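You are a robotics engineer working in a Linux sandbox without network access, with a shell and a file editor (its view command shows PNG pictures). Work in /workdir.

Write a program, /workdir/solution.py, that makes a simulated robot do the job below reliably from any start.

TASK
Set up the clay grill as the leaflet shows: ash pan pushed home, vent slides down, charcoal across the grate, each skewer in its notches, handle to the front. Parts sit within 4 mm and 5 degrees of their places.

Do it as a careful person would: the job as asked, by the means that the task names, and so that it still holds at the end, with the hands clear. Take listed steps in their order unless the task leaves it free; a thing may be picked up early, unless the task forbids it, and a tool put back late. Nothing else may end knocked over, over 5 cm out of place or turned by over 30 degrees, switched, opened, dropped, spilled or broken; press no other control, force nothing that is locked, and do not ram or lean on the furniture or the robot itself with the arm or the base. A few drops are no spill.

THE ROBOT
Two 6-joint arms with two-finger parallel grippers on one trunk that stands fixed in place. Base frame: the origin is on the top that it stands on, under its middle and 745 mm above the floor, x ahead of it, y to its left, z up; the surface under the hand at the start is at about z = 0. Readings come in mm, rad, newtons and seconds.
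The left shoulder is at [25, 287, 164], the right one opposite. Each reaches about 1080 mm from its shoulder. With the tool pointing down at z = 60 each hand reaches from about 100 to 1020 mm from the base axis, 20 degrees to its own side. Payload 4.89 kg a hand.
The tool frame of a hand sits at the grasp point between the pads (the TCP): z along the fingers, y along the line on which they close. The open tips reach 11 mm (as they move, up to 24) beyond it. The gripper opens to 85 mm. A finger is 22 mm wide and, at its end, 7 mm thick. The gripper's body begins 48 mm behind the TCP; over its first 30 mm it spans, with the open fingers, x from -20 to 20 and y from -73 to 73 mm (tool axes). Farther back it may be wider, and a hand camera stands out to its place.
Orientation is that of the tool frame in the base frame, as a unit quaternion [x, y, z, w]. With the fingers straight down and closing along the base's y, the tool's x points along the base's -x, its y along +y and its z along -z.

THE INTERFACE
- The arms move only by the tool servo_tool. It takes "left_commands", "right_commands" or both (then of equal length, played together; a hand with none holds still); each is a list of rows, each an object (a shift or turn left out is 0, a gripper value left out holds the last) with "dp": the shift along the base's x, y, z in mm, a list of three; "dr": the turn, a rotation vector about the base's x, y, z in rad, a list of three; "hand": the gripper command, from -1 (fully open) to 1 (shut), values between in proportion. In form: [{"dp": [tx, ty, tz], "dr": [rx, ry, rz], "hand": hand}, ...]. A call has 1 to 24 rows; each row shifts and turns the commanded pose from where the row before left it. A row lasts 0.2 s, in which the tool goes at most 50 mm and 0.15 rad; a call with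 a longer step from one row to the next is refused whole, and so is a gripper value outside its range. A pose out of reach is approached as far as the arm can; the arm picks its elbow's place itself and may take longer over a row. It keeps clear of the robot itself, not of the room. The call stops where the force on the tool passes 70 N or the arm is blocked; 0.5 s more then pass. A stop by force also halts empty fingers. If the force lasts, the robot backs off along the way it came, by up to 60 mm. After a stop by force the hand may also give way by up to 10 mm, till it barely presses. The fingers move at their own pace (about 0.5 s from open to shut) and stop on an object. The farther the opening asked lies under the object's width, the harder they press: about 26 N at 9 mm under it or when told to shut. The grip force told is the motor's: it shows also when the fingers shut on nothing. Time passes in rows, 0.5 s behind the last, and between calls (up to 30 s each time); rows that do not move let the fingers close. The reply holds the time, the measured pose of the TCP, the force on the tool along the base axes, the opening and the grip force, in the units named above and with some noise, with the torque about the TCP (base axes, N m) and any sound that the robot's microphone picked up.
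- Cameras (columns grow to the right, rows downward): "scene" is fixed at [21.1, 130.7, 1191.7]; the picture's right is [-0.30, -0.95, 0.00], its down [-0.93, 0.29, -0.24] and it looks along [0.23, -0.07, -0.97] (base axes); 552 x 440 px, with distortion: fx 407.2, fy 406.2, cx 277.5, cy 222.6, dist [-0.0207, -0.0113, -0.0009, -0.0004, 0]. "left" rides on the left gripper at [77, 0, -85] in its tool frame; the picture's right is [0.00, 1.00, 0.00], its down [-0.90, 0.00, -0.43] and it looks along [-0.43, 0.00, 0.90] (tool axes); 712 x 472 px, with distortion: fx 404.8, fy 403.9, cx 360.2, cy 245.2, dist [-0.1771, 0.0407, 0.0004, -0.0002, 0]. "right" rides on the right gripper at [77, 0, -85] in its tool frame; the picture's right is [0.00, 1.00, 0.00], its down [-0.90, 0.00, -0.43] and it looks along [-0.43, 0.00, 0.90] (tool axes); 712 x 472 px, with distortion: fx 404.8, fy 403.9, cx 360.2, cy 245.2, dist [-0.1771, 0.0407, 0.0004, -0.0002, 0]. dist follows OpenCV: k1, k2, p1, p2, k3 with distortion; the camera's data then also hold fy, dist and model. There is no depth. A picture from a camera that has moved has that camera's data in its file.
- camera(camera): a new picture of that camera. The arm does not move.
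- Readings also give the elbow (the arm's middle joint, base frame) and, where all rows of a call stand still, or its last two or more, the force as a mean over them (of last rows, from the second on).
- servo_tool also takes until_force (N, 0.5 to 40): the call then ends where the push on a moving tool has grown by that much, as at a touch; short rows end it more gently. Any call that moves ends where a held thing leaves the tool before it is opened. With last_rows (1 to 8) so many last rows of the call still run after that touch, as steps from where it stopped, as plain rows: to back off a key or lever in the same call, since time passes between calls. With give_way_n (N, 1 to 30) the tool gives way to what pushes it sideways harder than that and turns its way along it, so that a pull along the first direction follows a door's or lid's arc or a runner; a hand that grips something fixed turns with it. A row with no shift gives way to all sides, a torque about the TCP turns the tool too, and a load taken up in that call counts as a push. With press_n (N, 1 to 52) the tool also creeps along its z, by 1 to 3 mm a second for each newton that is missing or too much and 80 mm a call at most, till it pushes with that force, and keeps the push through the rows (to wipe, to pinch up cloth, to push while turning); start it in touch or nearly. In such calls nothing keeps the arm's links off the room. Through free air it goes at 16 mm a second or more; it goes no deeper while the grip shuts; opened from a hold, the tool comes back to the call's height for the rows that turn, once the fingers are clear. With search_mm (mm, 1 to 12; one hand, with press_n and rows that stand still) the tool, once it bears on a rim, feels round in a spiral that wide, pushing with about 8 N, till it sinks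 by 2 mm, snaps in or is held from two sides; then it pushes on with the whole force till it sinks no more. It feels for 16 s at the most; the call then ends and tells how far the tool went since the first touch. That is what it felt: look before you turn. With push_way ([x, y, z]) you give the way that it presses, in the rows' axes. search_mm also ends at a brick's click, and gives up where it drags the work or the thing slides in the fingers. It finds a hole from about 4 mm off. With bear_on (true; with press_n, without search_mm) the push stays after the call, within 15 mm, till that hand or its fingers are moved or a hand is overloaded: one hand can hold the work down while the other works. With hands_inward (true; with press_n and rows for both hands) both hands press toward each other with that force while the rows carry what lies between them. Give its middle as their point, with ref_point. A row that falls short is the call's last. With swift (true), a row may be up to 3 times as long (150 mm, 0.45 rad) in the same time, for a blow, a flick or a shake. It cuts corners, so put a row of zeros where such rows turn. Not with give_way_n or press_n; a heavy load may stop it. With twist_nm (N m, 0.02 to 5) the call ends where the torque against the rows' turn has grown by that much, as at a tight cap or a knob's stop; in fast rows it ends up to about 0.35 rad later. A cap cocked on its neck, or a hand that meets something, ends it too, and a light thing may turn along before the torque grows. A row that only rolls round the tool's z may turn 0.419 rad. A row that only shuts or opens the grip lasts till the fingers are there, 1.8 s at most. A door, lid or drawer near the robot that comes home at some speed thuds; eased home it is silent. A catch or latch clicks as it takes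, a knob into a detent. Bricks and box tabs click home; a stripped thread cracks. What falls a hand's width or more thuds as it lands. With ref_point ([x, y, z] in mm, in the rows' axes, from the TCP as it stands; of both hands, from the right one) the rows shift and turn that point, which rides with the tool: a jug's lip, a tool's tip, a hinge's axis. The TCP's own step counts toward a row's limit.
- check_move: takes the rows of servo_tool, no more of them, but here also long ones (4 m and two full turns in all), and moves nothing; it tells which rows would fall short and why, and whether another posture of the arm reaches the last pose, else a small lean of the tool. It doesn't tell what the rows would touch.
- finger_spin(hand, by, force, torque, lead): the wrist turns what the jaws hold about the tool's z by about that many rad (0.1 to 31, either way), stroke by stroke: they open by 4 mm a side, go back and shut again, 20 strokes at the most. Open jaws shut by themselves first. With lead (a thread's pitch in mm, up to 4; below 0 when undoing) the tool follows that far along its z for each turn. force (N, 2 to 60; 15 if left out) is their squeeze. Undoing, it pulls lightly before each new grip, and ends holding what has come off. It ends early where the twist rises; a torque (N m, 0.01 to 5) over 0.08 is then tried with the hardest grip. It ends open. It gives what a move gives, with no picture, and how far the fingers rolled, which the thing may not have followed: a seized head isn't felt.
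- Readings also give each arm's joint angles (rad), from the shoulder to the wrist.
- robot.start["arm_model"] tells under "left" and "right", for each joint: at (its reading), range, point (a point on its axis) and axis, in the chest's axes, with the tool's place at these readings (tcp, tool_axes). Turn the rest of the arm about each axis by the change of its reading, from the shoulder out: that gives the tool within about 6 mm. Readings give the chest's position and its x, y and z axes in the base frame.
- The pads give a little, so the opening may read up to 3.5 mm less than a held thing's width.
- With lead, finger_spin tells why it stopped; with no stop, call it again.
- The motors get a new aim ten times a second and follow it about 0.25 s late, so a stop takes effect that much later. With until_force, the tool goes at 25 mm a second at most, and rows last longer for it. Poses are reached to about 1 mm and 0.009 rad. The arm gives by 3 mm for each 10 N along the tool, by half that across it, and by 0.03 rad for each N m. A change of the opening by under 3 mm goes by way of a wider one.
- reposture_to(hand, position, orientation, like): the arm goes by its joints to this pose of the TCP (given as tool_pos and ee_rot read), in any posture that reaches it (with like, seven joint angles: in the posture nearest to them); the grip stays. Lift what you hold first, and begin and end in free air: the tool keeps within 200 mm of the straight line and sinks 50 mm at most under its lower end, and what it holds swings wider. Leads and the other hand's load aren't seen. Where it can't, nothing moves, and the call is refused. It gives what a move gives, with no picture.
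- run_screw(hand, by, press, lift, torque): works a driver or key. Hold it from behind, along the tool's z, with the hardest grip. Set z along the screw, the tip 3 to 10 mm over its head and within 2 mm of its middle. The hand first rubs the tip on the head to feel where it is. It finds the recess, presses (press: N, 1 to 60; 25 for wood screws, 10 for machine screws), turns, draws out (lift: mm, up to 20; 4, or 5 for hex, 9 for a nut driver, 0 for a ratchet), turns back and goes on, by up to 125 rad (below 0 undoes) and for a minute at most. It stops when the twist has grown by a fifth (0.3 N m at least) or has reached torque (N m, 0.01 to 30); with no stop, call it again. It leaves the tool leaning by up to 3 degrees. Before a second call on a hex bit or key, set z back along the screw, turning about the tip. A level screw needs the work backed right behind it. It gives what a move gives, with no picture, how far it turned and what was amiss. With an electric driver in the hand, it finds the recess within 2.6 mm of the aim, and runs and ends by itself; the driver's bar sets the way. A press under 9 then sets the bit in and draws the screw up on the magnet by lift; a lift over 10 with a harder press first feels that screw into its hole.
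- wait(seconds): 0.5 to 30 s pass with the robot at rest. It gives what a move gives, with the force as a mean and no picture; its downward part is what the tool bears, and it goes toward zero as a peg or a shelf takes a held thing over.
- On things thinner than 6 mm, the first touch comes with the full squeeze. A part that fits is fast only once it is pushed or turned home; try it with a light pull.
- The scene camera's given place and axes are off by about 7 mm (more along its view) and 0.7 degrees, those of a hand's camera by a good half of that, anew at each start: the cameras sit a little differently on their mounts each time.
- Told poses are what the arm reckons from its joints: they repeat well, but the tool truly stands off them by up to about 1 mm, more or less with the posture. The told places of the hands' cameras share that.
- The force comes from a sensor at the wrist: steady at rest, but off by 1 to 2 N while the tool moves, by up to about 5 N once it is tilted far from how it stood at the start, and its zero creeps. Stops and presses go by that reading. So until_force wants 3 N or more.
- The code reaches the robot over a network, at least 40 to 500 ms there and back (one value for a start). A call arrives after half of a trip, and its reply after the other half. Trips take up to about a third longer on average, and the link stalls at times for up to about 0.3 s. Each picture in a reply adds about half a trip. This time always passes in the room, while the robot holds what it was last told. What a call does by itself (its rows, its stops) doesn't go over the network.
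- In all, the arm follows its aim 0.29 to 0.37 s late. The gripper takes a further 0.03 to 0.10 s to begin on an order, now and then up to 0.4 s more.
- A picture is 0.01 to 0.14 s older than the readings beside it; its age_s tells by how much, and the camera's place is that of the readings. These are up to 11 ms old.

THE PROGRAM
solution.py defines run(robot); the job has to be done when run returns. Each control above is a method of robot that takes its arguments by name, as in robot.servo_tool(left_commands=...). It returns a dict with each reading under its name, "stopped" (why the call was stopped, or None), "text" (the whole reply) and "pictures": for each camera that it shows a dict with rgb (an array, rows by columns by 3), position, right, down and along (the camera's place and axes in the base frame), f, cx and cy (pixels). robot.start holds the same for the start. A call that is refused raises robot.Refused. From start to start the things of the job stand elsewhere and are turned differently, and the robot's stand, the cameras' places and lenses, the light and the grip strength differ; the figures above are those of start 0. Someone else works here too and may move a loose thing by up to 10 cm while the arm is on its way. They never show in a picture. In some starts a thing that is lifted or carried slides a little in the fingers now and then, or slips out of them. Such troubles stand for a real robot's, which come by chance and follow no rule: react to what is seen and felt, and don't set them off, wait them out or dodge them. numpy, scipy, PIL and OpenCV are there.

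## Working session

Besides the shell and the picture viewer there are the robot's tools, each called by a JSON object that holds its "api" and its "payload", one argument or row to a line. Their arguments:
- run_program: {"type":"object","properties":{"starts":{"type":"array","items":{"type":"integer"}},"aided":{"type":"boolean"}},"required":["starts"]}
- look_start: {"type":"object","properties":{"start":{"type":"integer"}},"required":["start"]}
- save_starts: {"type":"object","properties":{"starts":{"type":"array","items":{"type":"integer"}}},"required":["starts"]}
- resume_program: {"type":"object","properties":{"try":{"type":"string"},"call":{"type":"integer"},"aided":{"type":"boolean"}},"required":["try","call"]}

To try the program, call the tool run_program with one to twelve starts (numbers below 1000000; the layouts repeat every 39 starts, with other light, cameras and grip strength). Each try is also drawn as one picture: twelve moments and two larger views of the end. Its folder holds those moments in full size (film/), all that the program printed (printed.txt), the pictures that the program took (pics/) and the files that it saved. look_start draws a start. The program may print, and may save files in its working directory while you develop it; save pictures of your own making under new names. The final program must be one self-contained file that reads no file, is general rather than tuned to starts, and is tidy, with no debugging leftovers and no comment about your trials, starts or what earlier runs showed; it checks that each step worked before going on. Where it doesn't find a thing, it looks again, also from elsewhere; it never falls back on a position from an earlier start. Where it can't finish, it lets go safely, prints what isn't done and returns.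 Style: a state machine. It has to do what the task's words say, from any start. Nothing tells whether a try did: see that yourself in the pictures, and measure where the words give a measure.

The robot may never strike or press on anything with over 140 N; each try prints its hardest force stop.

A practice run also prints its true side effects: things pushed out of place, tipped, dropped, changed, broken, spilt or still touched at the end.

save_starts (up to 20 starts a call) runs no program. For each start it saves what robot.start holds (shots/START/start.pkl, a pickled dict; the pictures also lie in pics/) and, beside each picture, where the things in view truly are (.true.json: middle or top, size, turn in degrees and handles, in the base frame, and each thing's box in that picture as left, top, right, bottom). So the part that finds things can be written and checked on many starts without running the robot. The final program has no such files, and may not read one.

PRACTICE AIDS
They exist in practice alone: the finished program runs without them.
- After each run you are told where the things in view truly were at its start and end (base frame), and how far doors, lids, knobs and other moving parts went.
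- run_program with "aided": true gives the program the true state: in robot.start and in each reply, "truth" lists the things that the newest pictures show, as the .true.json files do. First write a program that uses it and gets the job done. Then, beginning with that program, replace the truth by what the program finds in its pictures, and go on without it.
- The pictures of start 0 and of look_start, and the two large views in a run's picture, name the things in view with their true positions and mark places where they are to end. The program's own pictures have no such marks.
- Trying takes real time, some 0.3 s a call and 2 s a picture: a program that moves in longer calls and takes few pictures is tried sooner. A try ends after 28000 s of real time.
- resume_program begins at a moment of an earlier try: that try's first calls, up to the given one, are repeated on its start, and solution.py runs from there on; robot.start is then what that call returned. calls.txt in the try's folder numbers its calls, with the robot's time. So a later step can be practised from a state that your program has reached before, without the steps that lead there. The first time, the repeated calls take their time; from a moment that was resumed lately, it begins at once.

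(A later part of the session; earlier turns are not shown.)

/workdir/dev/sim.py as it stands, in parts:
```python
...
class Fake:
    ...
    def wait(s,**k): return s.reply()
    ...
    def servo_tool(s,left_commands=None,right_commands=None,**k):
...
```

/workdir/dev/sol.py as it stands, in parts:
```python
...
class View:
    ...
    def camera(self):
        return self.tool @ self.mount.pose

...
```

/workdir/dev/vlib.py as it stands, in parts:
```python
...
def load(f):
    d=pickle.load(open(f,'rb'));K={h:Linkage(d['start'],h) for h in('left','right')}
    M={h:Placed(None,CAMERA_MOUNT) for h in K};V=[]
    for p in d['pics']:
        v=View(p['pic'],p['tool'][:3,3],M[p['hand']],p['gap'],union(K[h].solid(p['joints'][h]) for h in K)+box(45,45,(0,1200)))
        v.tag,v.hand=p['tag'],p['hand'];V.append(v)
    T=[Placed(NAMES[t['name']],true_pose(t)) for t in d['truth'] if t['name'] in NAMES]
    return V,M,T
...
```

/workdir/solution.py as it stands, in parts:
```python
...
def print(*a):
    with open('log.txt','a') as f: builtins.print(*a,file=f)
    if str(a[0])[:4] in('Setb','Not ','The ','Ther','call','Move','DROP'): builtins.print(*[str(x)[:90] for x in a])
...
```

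```bash
cd /workdir/runs; f(){ sed -E 's/ +/ /g; s/\[ /[/g; s/stopped in row//' | cut -c1-210; }; awk '/PLAN vent/{p=1} /PLAN grate/{p=0} p' 019_start9/log.txt | f; echo; awk '/PLAN meatball/{p=1} /review/{p=0} p' 019_start23/log.txt | f | head -14
```

```text
[60 t=131] PLAN vent slide at [489.5 -245.6 0. ] -> right vent slide left lean 0 x [-1. 0. -0.] open 28 cost 10.4 cpu 0.4
 fit v[20] vent slide s=0.94 last=[0.94, 105.04] d=[-0.6 -0.2 -0.4] r=[0. 0. 0.1] vs truth [-0.1 0.1 -0.4] yaw -0.4 tilt 0.0/0
 fit v[20, 21] vent slide s=0.96 last=[0.95, 110.35] d=[-0.1 0.2 -0.5] r=[0. 0. 0.1] vs truth [-0.2 0.3 -0.9] yaw -0.3 tilt 0.0/0
 gap 10.0
 fit v[22] vent slide held s=0.93 last=[0.93, 73.21] d=[-0.1 -0.1 -0.2] r=[0. 0.3 -0.1] vs truth [-0.6 -0.5 -0.6] yaw 0.5 tilt 0.2/0
 fit v[22] grill s=0.95 last=[0.95, 107.0] d=[-0.5 -0.3 0. ] r=[0. 0. -0.] vs truth [-0.3 0.1 4.8] yaw 0.2 tilt 0.0/0
 stop:  9 (left hand): touch [-0.2 0.5 0.6] at [0.3 0.3 -0.4] [0.1 0.2 -0.2] []
 seated off [0.3 0.3 -0.4] [0.1 0.2 -0.2] force [-0.2 0.5 0.6] tries 0
 fit v[23, 24] grill s=0.88 last=[0.79, 161.54] d=[0.1 0.1 0. ] r=[0. 0. -0.] vs truth [-0.2 0.2 4.8] yaw 0.1 tilt 0.0/0
 fit v[23, 24] vent slide s=0.91 last=[0.9, 94.7] d=[0.4 -0.5 -0.8] r=[-0. 0.1 -0.1] vs truth [-0.4 0.4 -0.8] yaw 0.0 tilt 0.1/2
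 VERIFY right vent slide [0.5 0.4 -0.1] [-0.1 -0.1 -0.1]
[89 t=194] PLAN vent slide at [358.2 -267.7 0. ] -> left vent slide right lean 10 x [-1. 0. 0.2] open 28 cost 6.3 cpu 0.8
 fit v[25] vent slide s=0.96 last=[0.96, 113.36] d=[1. -0.3 -0.7] r=[0. 0. -0.2] vs truth [1.2 -0. -0.7] yaw -0.2 tilt 0.0/0
 fit v[25, 26] vent slide s=0.95 last=[0.92, 115.51] d=[0. 0.2 0.4] r=[0. 0. 0.1] vs truth [1.2 0.2 -0.3] yaw -0.1 tilt 0.0/0
 gap 10.0
 fit v[27] vent slide held s=0.95 last=[0.95, 78.49] d=[0.8 0.1 0.2] r=[-0.1 0.1 0.1] vs truth [-0.2 0.3 0.3] yaw 0.3 tilt 0.5/0
 fit v[27] grill s=0.96 last=[0.96, 105.0] d=[0.5 0.5 0. ] r=[0. 0. 0.] vs truth [0.3 0.7 4.8] yaw 0.2 tilt 0.0/0
 stop:  9 (right hand): touch [0.4 0.3 1.1] at [0.2 0.4 0.4] [-0.4 -0. 0.1] []
 seated off [0.2 0.4 0.4] [-0.4 -0. 0.1] force [0.4 0.3 1.1] tries 0
 fit v[28, 29] grill s=0.96 last=[0.95, 215.81] d=[-0. -0. 0.] r=[0. 0. 0.] vs truth [0.3 0.7 4.8] yaw 0.2 tilt 0.0/0
 fit v[28, 29] vent slide s=0.95 last=[0.95, 98.56] d=[0.8 0.3 -0.7] r=[0.1 0. 0.1] vs truth [0.5 0.4 -0.7] yaw 0.3 tilt 0.1/2
 VERIFY left vent slide [-0.3 0.8 -0. ] [-0. 0.1 0.1]

[364 t=673] PLAN meatball skewer at [442.5 -313. 18. ] -> meatball skewer left lean 10 x [-0. 1. 0.2] open 22 cost 4.9 cpu 1.1
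 fit v[81] meatball skewer s=0.97 last=[0.97, 91.16] d=[0. 0.1 0.3] r=[0. 0. -0.] vs truth [0. 0.1 0.3] yaw 0.1 tilt 0.0/0
 fit v[81, 82] meatball skewer s=0.98 last=[0.96, 82.0] d=[-0.3 0.2 1.1] r=[0. 0. -0.] vs truth [-0.3 0.3 1.4] yaw 0.1 tilt 0.0/0
 gap 2.9
 fit v[83] meatball skewer held s=0.88 last=[0.88, 56.0] d=[0.2 0.6 10.3] r=[0.2 -3.7 0.8] vs truth [1. -0.2 -6.7] yaw -0.8 tilt 4.2/2
 fit v[83] rim frame s=0.89 last=[0.89, 142.0] d=[0.3 -0.3 0. ] r=[-0. 0. 0.1] vs truth [0.1 -0.3 -0.8] yaw 0.2 tilt 0.1/0
 fit v[84] meatball skewer held s=0.85 last=[0.85, 56.0] d=[-0.5 -0.3 -0.3] r=[-0. 0.1 -0.1] vs truth [1. -0.2 -7. ] yaw -1.3 tilt 0.4/4
 fit v[84] rim frame s=0.96 last=[0.96, 96.0] d=[-0.1 0. 0. ] r=[0. 0. -0.] vs truth [0. -0.2 -0.8] yaw 0.1 tilt 0.1/0
 seated off [-0. -0.8 -4.4] [-0.4 0.3 -0.3] force [0.1 0.1 -1.1] tries 0
 fit v[85, 86] rim frame s=0.94 last=[0.96, 231.0] d=[0.3 0.2 0. ] r=[0. -0. 0.] vs truth [0.3 0. -0.8] yaw 0.2 tilt 0.1/0
 fit v[85, 86] meatball skewer s=0.92 last=[0.93, 108.0] d=[-2.1 -0.7 0.5] r=[-0.2 0. 0.2] vs truth [0. 0.2 0.5] yaw 0.2 tilt 0.2/71
 VERIFY meatball skewer [0.8 -2.1 1.2] [-0. -0.2 0.2]
 fit v[87, 88, 89] rim frame s=0.98 last=[0.99, 372.49] d=[0.2 0.1 0. ] r=[0. -0. -0.] vs truth [0.5 0.1 -0.8] yaw 0.2 tilt 0.1/0
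 fit v[87, 88, 89] ash pan s=0.64 last=[0.7, 13.82] d=[5.6 8.6 3.3] r=[-2.2 -3.6 2. ] vs truth [4.5 9.1 3.5] yaw 1.6 tilt 4.4/0
```

```bash
cd /workdir/runs; ls 019_start23 | grep -v "^v[0-9]"; cat 019_start23/printed.txt | head; f(){ sed -E 's/ +/ /g; s/\[ /[/g; s/stopped in row//' | cut -c1-190; }; grep -E "PLAN|MOVED|stop" 019_start23/log.txt | f | tail -22; grep -E "MOVED" 019_start9/log.txt | f; cd ../dev; python3 rlib.py 019_start23 t 81 82 83 84 85 86
```

```text
calls.txt
film
film.png
log.txt
pics
printed.txt
solution.py
The grill is set up.
calls 400 pics 89 time 742.6 cpu 58.64092998
[84 t=186] PLAN vent slide at [433.8 -214.7 0. ] -> right vent slide left lean 0 x [-1. 0. -0.] open 28 cost 10.4 cpu 0.5
 stop:  9 (left hand): touch [0.1 -0.3 -1.6] at [0.3 0.7 34.8] [0. -0.1 -0.2] []
 stop:  9 (left hand): touch [0.3 -0.3 0.6] at [0.2 0.1 0.2] [0.2 -0.1 0.4] []
[117 t=238] PLAN vent slide at [327. -230.9 0. ] -> left vent slide right lean 25 x [-0.9 0. 0.4] open 28 cost 3.0 cpu 1.0
 stop:  9 (right hand): touch [-0.6 2.5 0.7] at [-1. -0.2 0.9] [0.2 -0.1 0.1] []
[144 t=289] PLAN grate at [268.7 384. 0. ] -> grate left lean 10 x [0. 1. 0.2] open 85 cost 2.8 cpu 0.3
 stop:  9 (left hand): touch [0. 0.5 -6.9] at [-0.4 -0.6 0.3] [0.2 -0.1 -0.1] []
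[169 t=334] PLAN log at [600. -45.2 17.8] -> left log right lean 0 x [0. 1. -0.] open 63 cost 3.1 cpu 1.8
[194 t=378] PLAN log at [262.6 -389.1 17.8] -> right log right lean 10 x [0. 1. 0.2] open 63 cost 4.3 cpu 1.2
[217 t=415] PLAN log at [169.3 -221.3 17.8] -> middle log right lean 10 x [0. 1. 0.2] open 63 cost 4.5 cpu 0.9
 stop:  11 (right hand): touch [0.4 0.7 0.7] at [0.6 0.3 0.3] [-0.1 0.2 0.1] []
[239 t=450] PLAN rim frame at [435.4 301.4 0. ] -> rim frame left lean 0 x [1. -0. -0.] open 44 cost 5.1 cpu 0.3
 stop:  8 (left hand): touch [-0.4 -0.2 -3.7] at [0.3 0.2 9. ] [0.1 -0.2 -0. ] []
[262 t=489] PLAN notched bar at [635.1 -165. 0. ] -> back bar right lean 0 x [-1. 0. -0.] open 30 cost 3.9 cpu 3.7
 stop:  10 (right hand): touch [-0.3 0.3 0.5] at [0.2 0.7 1.7] [0.2 -0.5 -0.1] []
[286 t=532] PLAN notched bar at [567.3 255.3 0. ] -> front bar left lean 0 x [-1. 0. -0.] open 30 cost 3.9 cpu 1.9
 stop:  10 (left hand): touch [0.4 0.1 0. ] at [1.2 -0.2 1.2] [0. -0.8 0.2] []
[310 t=573] PLAN dumpling skewer at [442.2 -365.1 18. ] -> dumpling skewer left lean 10 x [-0. 1. 0.2] open 22 cost 5.1 cpu 1.4
 stop:  10 (left hand): touch [-0.2 0. 0. ] at [-0.5 -0.5 1. ] [-0.3 -0.1 -0. ] []
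[338 t=624] PLAN leek skewer at [429.9 -485.9 11. ] -> leek skewer right lean 20 x [-0. 0.9 0.3] open 22 cost 3.8 cpu 0.8
 stop:  10 (right hand): touch [-0.9 -0.2 2.1] at [-0.7 -0.7 0.6] [-0.2 0.1 0.3] []
[364 t=673] PLAN meatball skewer at [442.5 -313. 18. ] -> meatball skewer left lean 10 x [-0. 1. 0.2] open 22 cost 4.9 cpu 1.1
 MOVED sight_grill charcoal log [280.0, -440.0, 18.0] 0.0 tilt 0
 MOVED align vent slide [445.0, 233.0, 13.0] -137.0 tilt 90
```

View /workdir/dev/a.png

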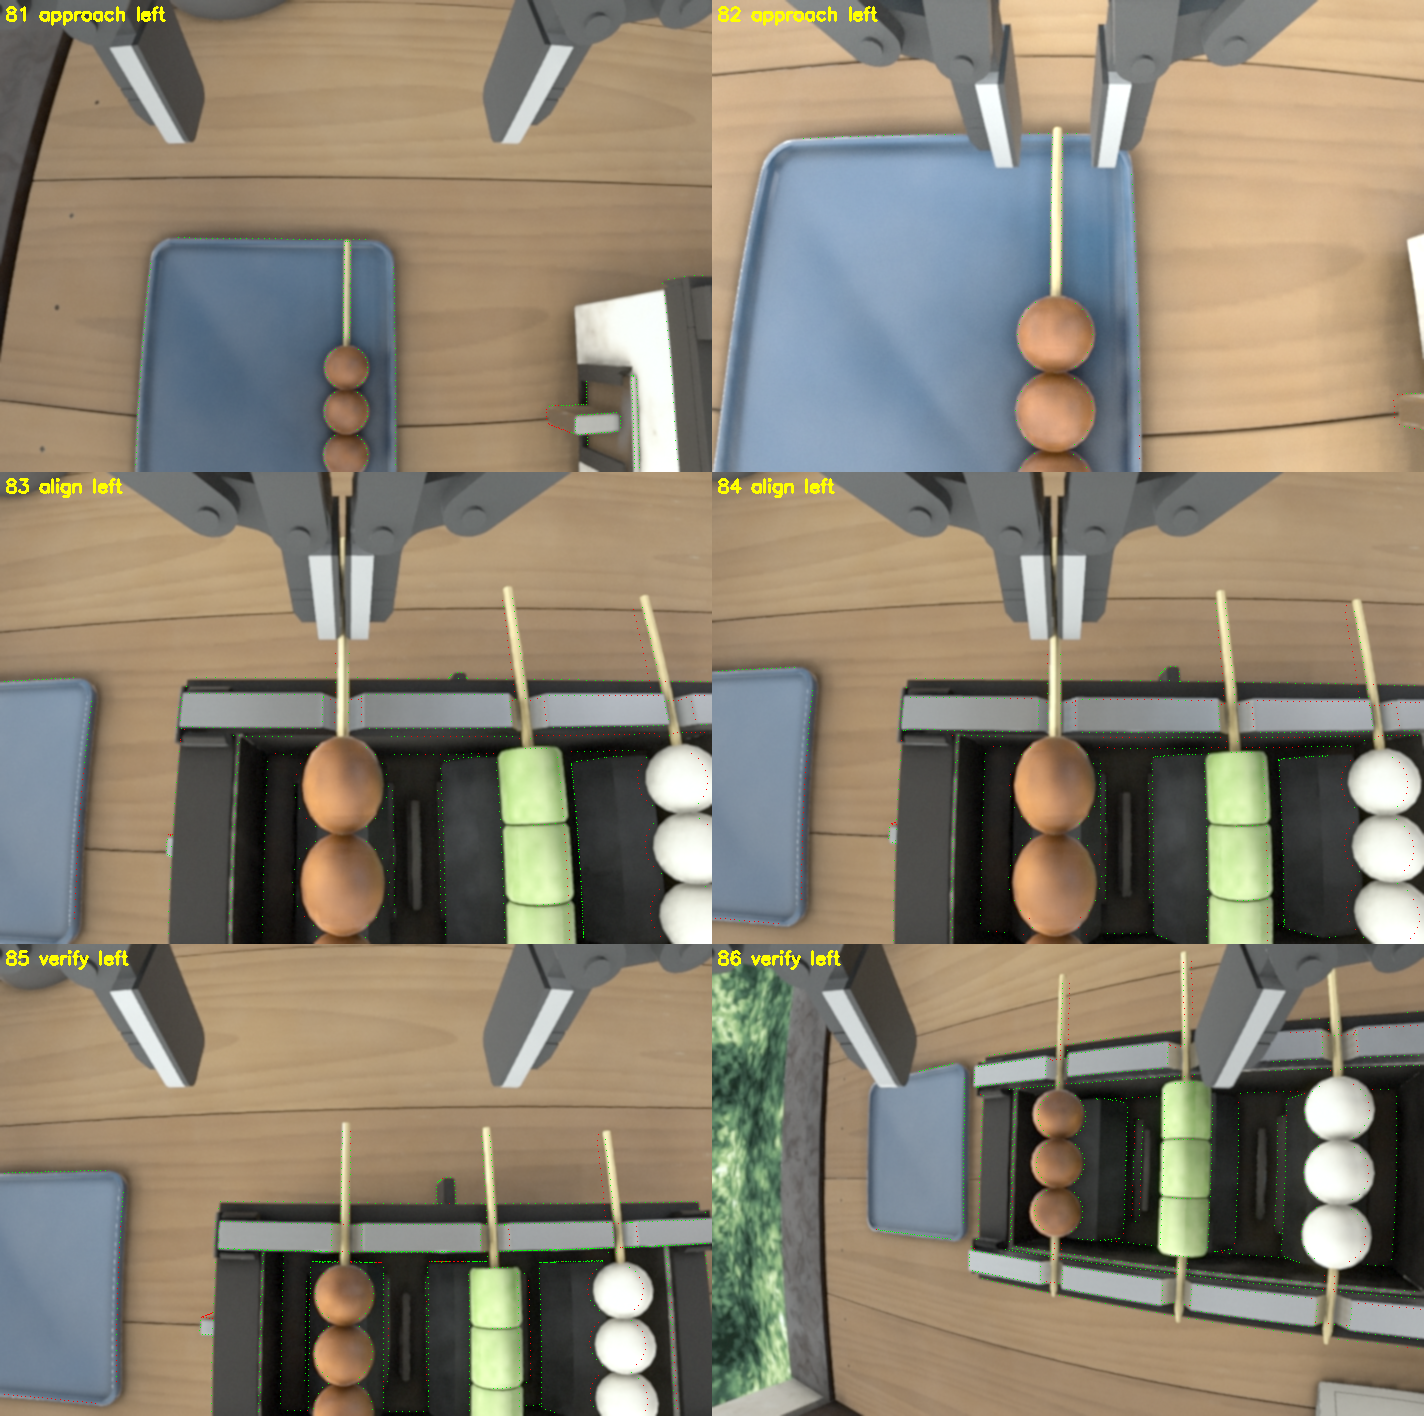

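```bash
cd /workdir/dev; python3 - <<'E'
import pickle,glob
last=None
for f in sorted(glob.glob('../runs/019_start23/v*.pkl')):
    d=pickle.load(open(f,'rb'))
    for t in d['truth']:
        if 'meatball' in t['name']:
            s={k:v for k,v in t.items() if k not in('box','name','picture_box','boxes','in_picture')}
            s=str(s)[:200]
            if s[:110]!=(last or '')[:110]: print(f[-8:-4],d['state'],s)
            last=s
E
sed -n '364,392p' ../runs/019_start23/calls.txt | tr '\n' ';'; cp ../solution.py /tmp/keep.py; echo 'def run(robot):
    print(robot.start["text"][:900])' > ../solution.py
```

```text
v001 survey {'centre': [426.0, -313.0, 18.0], 'size': [26.0, 177.0, 26.0], 'yaw': -90.0, 'tilt': 0, 'foot_top_z': [5.0, 31.0]}
v083 align {'centre': [433.0, -103.0, 157.0], 'size': [26.0, 177.0, 26.0], 'yaw': -92.0, 'tilt': 2, 'foot_top_z': [143.0, 171.0]}
v084 align {'centre': [431.0, -103.0, 166.0], 'size': [26.0, 177.0, 26.0], 'yaw': -91.0, 'tilt': 4, 'foot_top_z': [147.0, 185.0]}
v085 verify {'centre': [431.0, -104.0, 130.0], 'size': [26.0, 177.0, 26.0], 'yaw': -92.0, 'tilt': 71, 'foot_top_z': [113.0, 146.0]}
364 672.6 s camera;365 674.9 s servo_tool;366 680.5 s servo_tool;367 684.0 s servo_tool;368 689.6 s servo_tool;369 694.3 s servo_tool;370 694.4 s camera;371 695.8 s servo_tool;372 697.1 s servo_tool;373 697.2 s camera;374 699.5 s servo_tool;375 700.6 s servo_tool;376 701.9 s servo_tool;377 704.4 s servo_tool;378 706.7 s servo_tool;379 707.9 s servo_tool;380 707.9 s camera;381 709.4 s servo_tool;382 709.4 s camera;383 710.6 s servo_tool;384 712.6 s servo_tool;385 715.3 s servo_tool;386 716.5 s servo_tool;387 718.0 s servo_tool;388 719.1 s servo_tool;389 720.5 s servo_tool;390 720.5 s camera;391 722.5 s servo_tool;392 722.6 s camera;
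```

{"api": "resume_program", "payload": {
  "try": "019_start23",
  "call": 372,
  "aided": true
}}

```text
start 23: the program ran to its end; ended at 697 s after 0 calls; force stops 0; side effects: none; picture: runs/020_start23/film.png
truly, at the start (base frame, mm): clay grill middle [452.0, -38.0, 58.0], turned -92.0 degrees; ash pan middle [282.0, -3.0, 15.0], turned -94.0 degrees; fire grate middle [269.0, 384.0, 11.0], turned 80.0 degrees; charcoal log middle [279.0, -145.0, 18.0], turned -57.0 degrees; charcoal log middle [169.0, -221.0, 18.0], turned 173.0 degrees; charcoal log middle [263.0, -389.0, 18.0], turned -84.0 degrees; vent slide middle [327.0, -231.0, 22.0], turned -57.0 degrees; vent slide middle [434.0, -215.0, 22.0], turned 107.0 degrees; rim frame middle [436.0, 301.0, 13.0], turned -90.0 degrees; notched bar middle [568.0, 255.0, 8.0], turned -86.0 degrees; notched bar middle [635.0, -165.0, 8.0], turned -110.0 degrees; dumpling skewer middle [426.0, -365.0, 18.0], turned -90.0 degrees; leek skewer middle [441.0, -498.0, 11.0], turned 42.0 degrees; meatball skewer middle [426.0, -313.0, 18.0], turned -90.0 degrees; leaflet middle [696.0, 250.0, 133.0], turned -89.0 degrees; square dish middle [427.0, -365.0, 6.0], turned -90.0 degrees
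truly, at the end (base frame, mm): clay grill middle [452.0, -38.0, 58.0], turned -92.0 degrees; ash pan middle [427.0, -37.0, 41.0], turned -92.0 degrees; fire grate middle [452.0, -38.0, 69.0], turned 88.0 degrees; charcoal log middle [456.0, 28.0, 82.0], turned 88.0 degrees; charcoal log middle [452.0, -38.0, 82.0], turned 88.0 degrees; charcoal log middle [450.0, -104.0, 82.0], turned -92.0 degrees; vent slide middle [457.0, 103.0, 52.0], turned 88.0 degrees; vent slide middle [447.0, -179.0, 52.0], turned -92.0 degrees; rim frame middle [453.0, -38.0, 116.0], turned -92.0 degrees; notched bar middle [399.0, -36.0, 127.0], turned -92.0 degrees; notched bar middle [509.0, -39.0, 127.0], turned -92.0 degrees; dumpling skewer middle [437.0, 28.0, 130.0], turned -92.0 degrees; leek skewer middle [435.0, -36.0, 130.0], turned -92.0 degrees; meatball skewer middle [426.0, -313.0, 18.0], turned -90.0 degrees; square dish middle [427.0, -365.0, 6.0], turned -90.0 degrees
time: 697.1
left_tool_pos: [354.0, -313.0, 69.1]
left_ee_rot: [0.996, 0.002, 0.086, -0.002]
left_wrist_force: [0.1, -0.2, -1.2]
left_ft_torque: [0.01, -0.03, 0.02]
left_finger_gap: 22.4
left_grasp_force: 0.2
left_joint angles: [1.066, 0.806, 0.0, 1.182, 2.068, 1.723, -2.079]
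left_elbow: [201.9, 148.0, 457.9]
right_tool_pos: [383.4, -478.5, 454.1]
right_ee_rot: [0.297, 0.955, 0.002, 0.0]
right_wrist_force: [-0.4, 0.5, 0.4]
right_ft_torque: [-0.07, -0.05, 0.01]
right_finger_gap: 85.1
right_grasp_force: 0.1
right_joint angles: [-0.602, -0.401, 0.0, 1.604, 1.203, 1.567, 0.003]
right_elbow: [-72.8, -320.1, 554.9]
left joints allow a turn about the tool's z of: [0.873, -5.061]
chest position: [-0.1, 0.1, 164.0]
chest axes: [[1.0, 0.0, 0.0], [0.0, 1.0, 0.0], [0.0, 0.0, 1.0]]
```

{"api": "resume_program", "payload": {
  "try": "019_start23",
  "call": 385,
  "aided": true
}}

```text
start 23: the program ran to its end; ended at 715 s after 0 calls; force stops 0; side effects: kg meatball broken; kg meatball is still touched; picture: runs/021_start23/film.png
truly, at the start (base frame, mm): clay grill middle [452.0, -38.0, 58.0], turned -92.0 degrees; ash pan middle [282.0, -3.0, 15.0], turned -94.0 degrees; fire grate middle [269.0, 384.0, 11.0], turned 80.0 degrees; charcoal log middle [279.0, -145.0, 18.0], turned -57.0 degrees; charcoal log middle [169.0, -221.0, 18.0], turned 173.0 degrees; charcoal log middle [263.0, -389.0, 18.0], turned -84.0 degrees; vent slide middle [327.0, -231.0, 22.0], turned -57.0 degrees; vent slide middle [434.0, -215.0, 22.0], turned 107.0 degrees; rim frame middle [436.0, 301.0, 13.0], turned -90.0 degrees; notched bar middle [568.0, 255.0, 8.0], turned -86.0 degrees; notched bar middle [635.0, -165.0, 8.0], turned -110.0 degrees; dumpling skewer middle [426.0, -365.0, 18.0], turned -90.0 degrees; leek skewer middle [441.0, -498.0, 11.0], turned 42.0 degrees; meatball skewer middle [426.0, -313.0, 18.0], turned -90.0 degrees; leaflet middle [696.0, 250.0, 133.0], turned -89.0 degrees; square dish middle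 [427.0, -365.0, 6.0], turned -90.0 degrees
truly, at the end (base frame, mm): clay grill middle [452.0, -38.0, 58.0], turned -92.0 degrees; ash pan middle [427.0, -37.0, 41.0], turned -92.0 degrees; fire grate middle [452.0, -38.0, 69.0], turned 88.0 degrees; charcoal log middle [452.0, -38.0, 82.0], turned 88.0 degrees; charcoal log middle [450.0, -104.0, 82.0], turned -92.0 degrees; vent slide middle [447.0, -179.0, 52.0], turned -92.0 degrees; rim frame middle [453.0, -38.0, 116.0], turned -92.0 degrees; notched bar middle [399.0, -36.0, 127.0], turned -92.0 degrees; notched bar middle [509.0, -39.0, 127.0], turned -92.0 degrees; dumpling skewer middle [437.0, 28.0, 130.0], turned -92.0 degrees; leek skewer middle [435.0, -36.0, 130.0], turned -92.0 degrees; meatball skewer middle [431.0, -103.0, 133.0], turned -91.0 degrees; square dish middle [427.0, -365.0, 6.0], turned -90.0 degrees
time: 715.3
left_tool_pos: [363.5, -100.8, 148.0]
left_ee_rot: [0.993, -0.014, 0.115, 0.002]
left_wrist_force: [0.1, 0.1, -1.1]
left_ft_torque: [-0.04, 0.01, 0.01]
left_finger_gap: 2.9
left_grasp_force: 39.8
left_joint angles: [0.89, 0.298, 0.0, 1.815, 2.265, 1.744, -2.293]
left_elbow: [132.9, 319.0, 569.9]
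right_tool_pos: [383.4, -478.5, 454.0]
right_ee_rot: [0.297, 0.955, 0.002, 0.0]
right_wrist_force: [-0.3, 0.1, 0.3]
right_ft_torque: [-0.02, -0.03, 0.01]
right_finger_gap: 85.1
right_grasp_force: 0.1
right_joint angles: [-0.602, -0.401, 0.0, 1.604, 1.203, 1.567, 0.003]
right_elbow: [-72.8, -320.1, 554.9]
left joints allow a turn about the tool's z of: [0.698, -5.236]
chest position: [-0.1, 0.1, 164.0]
chest axes: [[1.0, 0.0, 0.0], [0.0, 1.0, 0.0], [0.0, 0.0, 1.0]]
```

{"api": "resume_program", "payload": {
  "try": "019_start23",
  "call": 375,
  "aided": true
}}

```text
start 23: the program ran to its end; ended at 701 s after 0 calls; force stops 0; side effects: kg meatball broken; kg meatball is still touched; picture: runs/022_start23/film.png
truly, at the start (base frame, mm): clay grill middle [452.0, -38.0, 58.0], turned -92.0 degrees; ash pan middle [282.0, -3.0, 15.0], turned -94.0 degrees; fire grate middle [269.0, 384.0, 11.0], turned 80.0 degrees; charcoal log middle [279.0, -145.0, 18.0], turned -57.0 degrees; charcoal log middle [169.0, -221.0, 18.0], turned 173.0 degrees; charcoal log middle [263.0, -389.0, 18.0], turned -84.0 degrees; vent slide middle [327.0, -231.0, 22.0], turned -57.0 degrees; vent slide middle [434.0, -215.0, 22.0], turned 107.0 degrees; rim frame middle [436.0, 301.0, 13.0], turned -90.0 degrees; notched bar middle [568.0, 255.0, 8.0], turned -86.0 degrees; notched bar middle [635.0, -165.0, 8.0], turned -110.0 degrees; dumpling skewer middle [426.0, -365.0, 18.0], turned -90.0 degrees; leek skewer middle [441.0, -498.0, 11.0], turned 42.0 degrees; meatball skewer middle [426.0, -313.0, 18.0], turned -90.0 degrees; leaflet middle [696.0, 250.0, 133.0], turned -89.0 degrees; square dish middle [427.0, -365.0, 6.0], turned -90.0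 degrees
truly, at the end (base frame, mm): clay grill middle [452.0, -38.0, 58.0], turned -92.0 degrees; ash pan middle [427.0, -37.0, 41.0], turned -92.0 degrees; fire grate middle [452.0, -38.0, 69.0], turned 88.0 degrees; charcoal log middle [456.0, 28.0, 82.0], turned 88.0 degrees; charcoal log middle [452.0, -38.0, 82.0], turned 88.0 degrees; charcoal log middle [450.0, -104.0, 82.0], turned -92.0 degrees; vent slide middle [457.0, 103.0, 52.0], turned 88.0 degrees; vent slide middle [447.0, -179.0, 52.0], turned -92.0 degrees; rim frame middle [453.0, -38.0, 116.0], turned -92.0 degrees; notched bar middle [399.0, -36.0, 127.0], turned -92.0 degrees; notched bar middle [509.0, -39.0, 127.0], turned -92.0 degrees; dumpling skewer middle [437.0, 28.0, 130.0], turned -92.0 degrees; leek skewer middle [435.0, -36.0, 130.0], turned -92.0 degrees; meatball skewer middle [426.0, -313.0, 18.0], turned -90.0 degrees; square dish middle [427.0, -365.0, 6.0], turned -90.0 degrees
time: 700.6
left_tool_pos: [359.4, -312.9, 37.1]
left_ee_rot: [0.996, 0.002, 0.086, -0.002]
left_wrist_force: [-0.1, 0.7, -1.2]
left_mean force: [-0.46, 0.58, -0.57]
left_ft_torque: [-0.11, -0.02, -0.01]
left_finger_gap: 2.9
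left_grasp_force: 39.0
left_joint angles: [1.059, 0.845, 0.0, 1.201, 2.128, 1.723, -2.084]
left_elbow: [208.9, 138.8, 445.9]
right_tool_pos: [383.3, -478.3, 454.1]
right_ee_rot: [0.298, 0.955, 0.002, 0.0]
right_wrist_force: [-0.1, 0.7, 0.7]
right_mean force: [-0.17, 0.59, 0.42]
right_ft_torque: [-0.1, -0.01, 0.01]
right_finger_gap: 85.1
right_grasp_force: 0.1
right_joint angles: [-0.602, -0.401, 0.0, 1.604, 1.203, 1.567, 0.003]
right_elbow: [-72.8, -320.0, 554.9]
left joints allow a turn about the tool's z of: [0.873, -5.061]
chest position: [-0.1, 0.1, 164.0]
chest axes: [[1.0, 0.0, 0.0], [0.0, 1.0, 0.0], [0.0, 0.0, 1.0]]
```

```bash
cd /workdir/runs; for r in 01[789]_*; do echo -n "$r: "; awk '/PLAN/{p=($0~/PLAN [a-z]* skewer/)} p&&/ gap /{printf "%s ",$2}' $r/log.txt 2>/dev/null; echo; done | tr '\n' '|'
```

```text
017_start19: |017_start2: |017_start21: 3.2 3.2 3.2 |017_start3: |017_start35: |017_start37: 3.6 3.1 |017_start6: |017_start8: 3.6 3.2 3.2 |018_start0: |018_start19: |018_start2: 3.6 3.2 3.2 3.2 |018_start3: 3.2 3.2 3.2 |018_start35: 3.1 3.1 3.1 |018_start37: 3.6 3.1 |018_start38: 3.2 2.9 3.2 |018_start6: 3.2 3.2 3.2 |019_start0: 3.6 3.3 3.3 3.3 |019_start19: 3.1 3.1 3.1 |019_start23: 3.2 3.2 2.9 |019_start29: |019_start3: 3.2 3.2 3.2 |019_start37: 3.1 3.1 3.1 3.1 |019_start38: 3.2 3.2 3.2 |019_start9: 3.2 3.2 3.2 |
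```

```bash
cd /workdir; cat > solution.py <<'E'
def run(robot):
    def g(gap):
        r=robot.servo_tool(left_commands=[{"hand":1-2*gap/85}]);print(gap,r['left_finger_gap'],r['left_grasp_force'],r['time'],[l for l in r['text'].split('\n') if 'sound' in l])
    g(1.5)
    r=robot.wait(seconds=1);print(r['left_finger_gap'],r['left_grasp_force'])
    r=robot.servo_tool(left_commands=[{"dp":[0,0,10]}]*4);print(r['stopped'],r['left_finger_gap'],r['left_grasp_force'])
    r=robot.servo_tool(left_commands=[{"dp":[0,-40,0]}]*3+[{"dp":[0,40,0]}]*3);print(r['stopped'],r['left_finger_gap'],r['left_grasp_force'])
    r=robot.camera(camera='left');print([t for t in r['truth'] if 'meat' in t['name']])
E
```

```text
(no output)
```

{"api": "resume_program", "payload": {
  "try": "019_start23",
  "call": 374,
  "aided": true
}}

```text
start 23: the program ran to its end; ended at 706 s after 5 calls; force stops 0; side effects: kg meatball broken; kg meatball is still touched; picture: runs/023_start23/film.png
truly, at the start (base frame, mm): clay grill middle [452.0, -38.0, 58.0], turned -92.0 degrees; ash pan middle [282.0, -3.0, 15.0], turned -94.0 degrees; fire grate middle [269.0, 384.0, 11.0], turned 80.0 degrees; charcoal log middle [279.0, -145.0, 18.0], turned -57.0 degrees; charcoal log middle [169.0, -221.0, 18.0], turned 173.0 degrees; charcoal log middle [263.0, -389.0, 18.0], turned -84.0 degrees; vent slide middle [327.0, -231.0, 22.0], turned -57.0 degrees; vent slide middle [434.0, -215.0, 22.0], turned 107.0 degrees; rim frame middle [436.0, 301.0, 13.0], turned -90.0 degrees; notched bar middle [568.0, 255.0, 8.0], turned -86.0 degrees; notched bar middle [635.0, -165.0, 8.0], turned -110.0 degrees; dumpling skewer middle [426.0, -365.0, 18.0], turned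 -90.0 degrees; leek skewer middle [441.0, -498.0, 11.0], turned 42.0 degrees; meatball skewer middle [426.0, -313.0, 18.0], turned -90.0 degrees; leaflet middle [696.0, 250.0, 133.0], turned -89.0 degrees; square dish middle [427.0, -365.0, 6.0], turned -90.0 degrees
truly, at the end (base frame, mm): clay grill middle [452.0, -38.0, 58.0], turned -92.0 degrees; ash pan middle [427.0, -37.0, 41.0], turned -92.0 degrees; fire grate middle [452.0, -38.0, 69.0], turned 88.0 degrees; charcoal log middle [456.0, 28.0, 82.0], turned 88.0 degrees; charcoal log middle [452.0, -38.0, 82.0], turned 88.0 degrees; charcoal log middle [450.0, -104.0, 82.0], turned -92.0 degrees; vent slide middle [457.0, 103.0, 52.0], turned 88.0 degrees; vent slide middle [447.0, -179.0, 52.0], turned -92.0 degrees; rim frame middle [453.0, -38.0, 116.0], turned -92.0 degrees; notched bar middle [399.0, -36.0, 127.0], turned -92.0 degrees; notched bar middle [509.0, -39.0, 127.0], turned -92.0 degrees; dumpling skewer middle [437.0, 28.0, 130.0], turned -92.0 degrees; leek skewer middle [435.0, -36.0, 130.0], turned -92.0 degrees; meatball skewer middle [426.0, -312.0, 58.0], turned -90.0 degrees; square dish middle [427.0, -365.0, 6.0], turned -90.0 degrees
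1.5 2.9 39.3 700.6 []
2.9 39.0
None 2.9 39.3
None 2.9 38.9
[{'name': 'meatball skewer', 'centre': [426.0, -312.0, 58.0], 'size': [26.0, 177.0, 26.0], 'yaw': -90.0, 'tilt': 1, 'foot_top_z': [44.0, 71.0]}]
```

```bash
cd /workdir && ls && wc -l dev/src/*.py && cat dev/build.sh && ls runs | tail -30
```

```text
__pycache__
dev
pics
runs
shots
solution.py
start0
  205 dev/src/10_geometry.py
  181 dev/src/20_shapes.py
  151 dev/src/30_arm.py
  224 dev/src/40_hand.py
  402 dev/src/50_vision.py
  163 dev/src/60_workshop.py
  306 dev/src/62_plan.py
  468 dev/src/70_job.py
 2100 total
#!/bin/bash
# usage: build.sh [extra files]  -> solution.py (and dev/sol.py for offline import)
cd /workdir
cat dev/src/*.py > dev/sol.py
cat dev/src/*.py "$@" > solution.py
python3 -m py_compile solution.py
016_start18
016_start5
017_start19
017_start2
017_start21
017_start3
017_start35
017_start37
017_start6
017_start8
018_start0
018_start19
018_start2
018_start3
018_start35
018_start37
018_start38
018_start6
019_start0
019_start19
019_start23
019_start29
019_start3
019_start37
019_start38
019_start9
020_start23
021_start23
022_start23
023_start23
```

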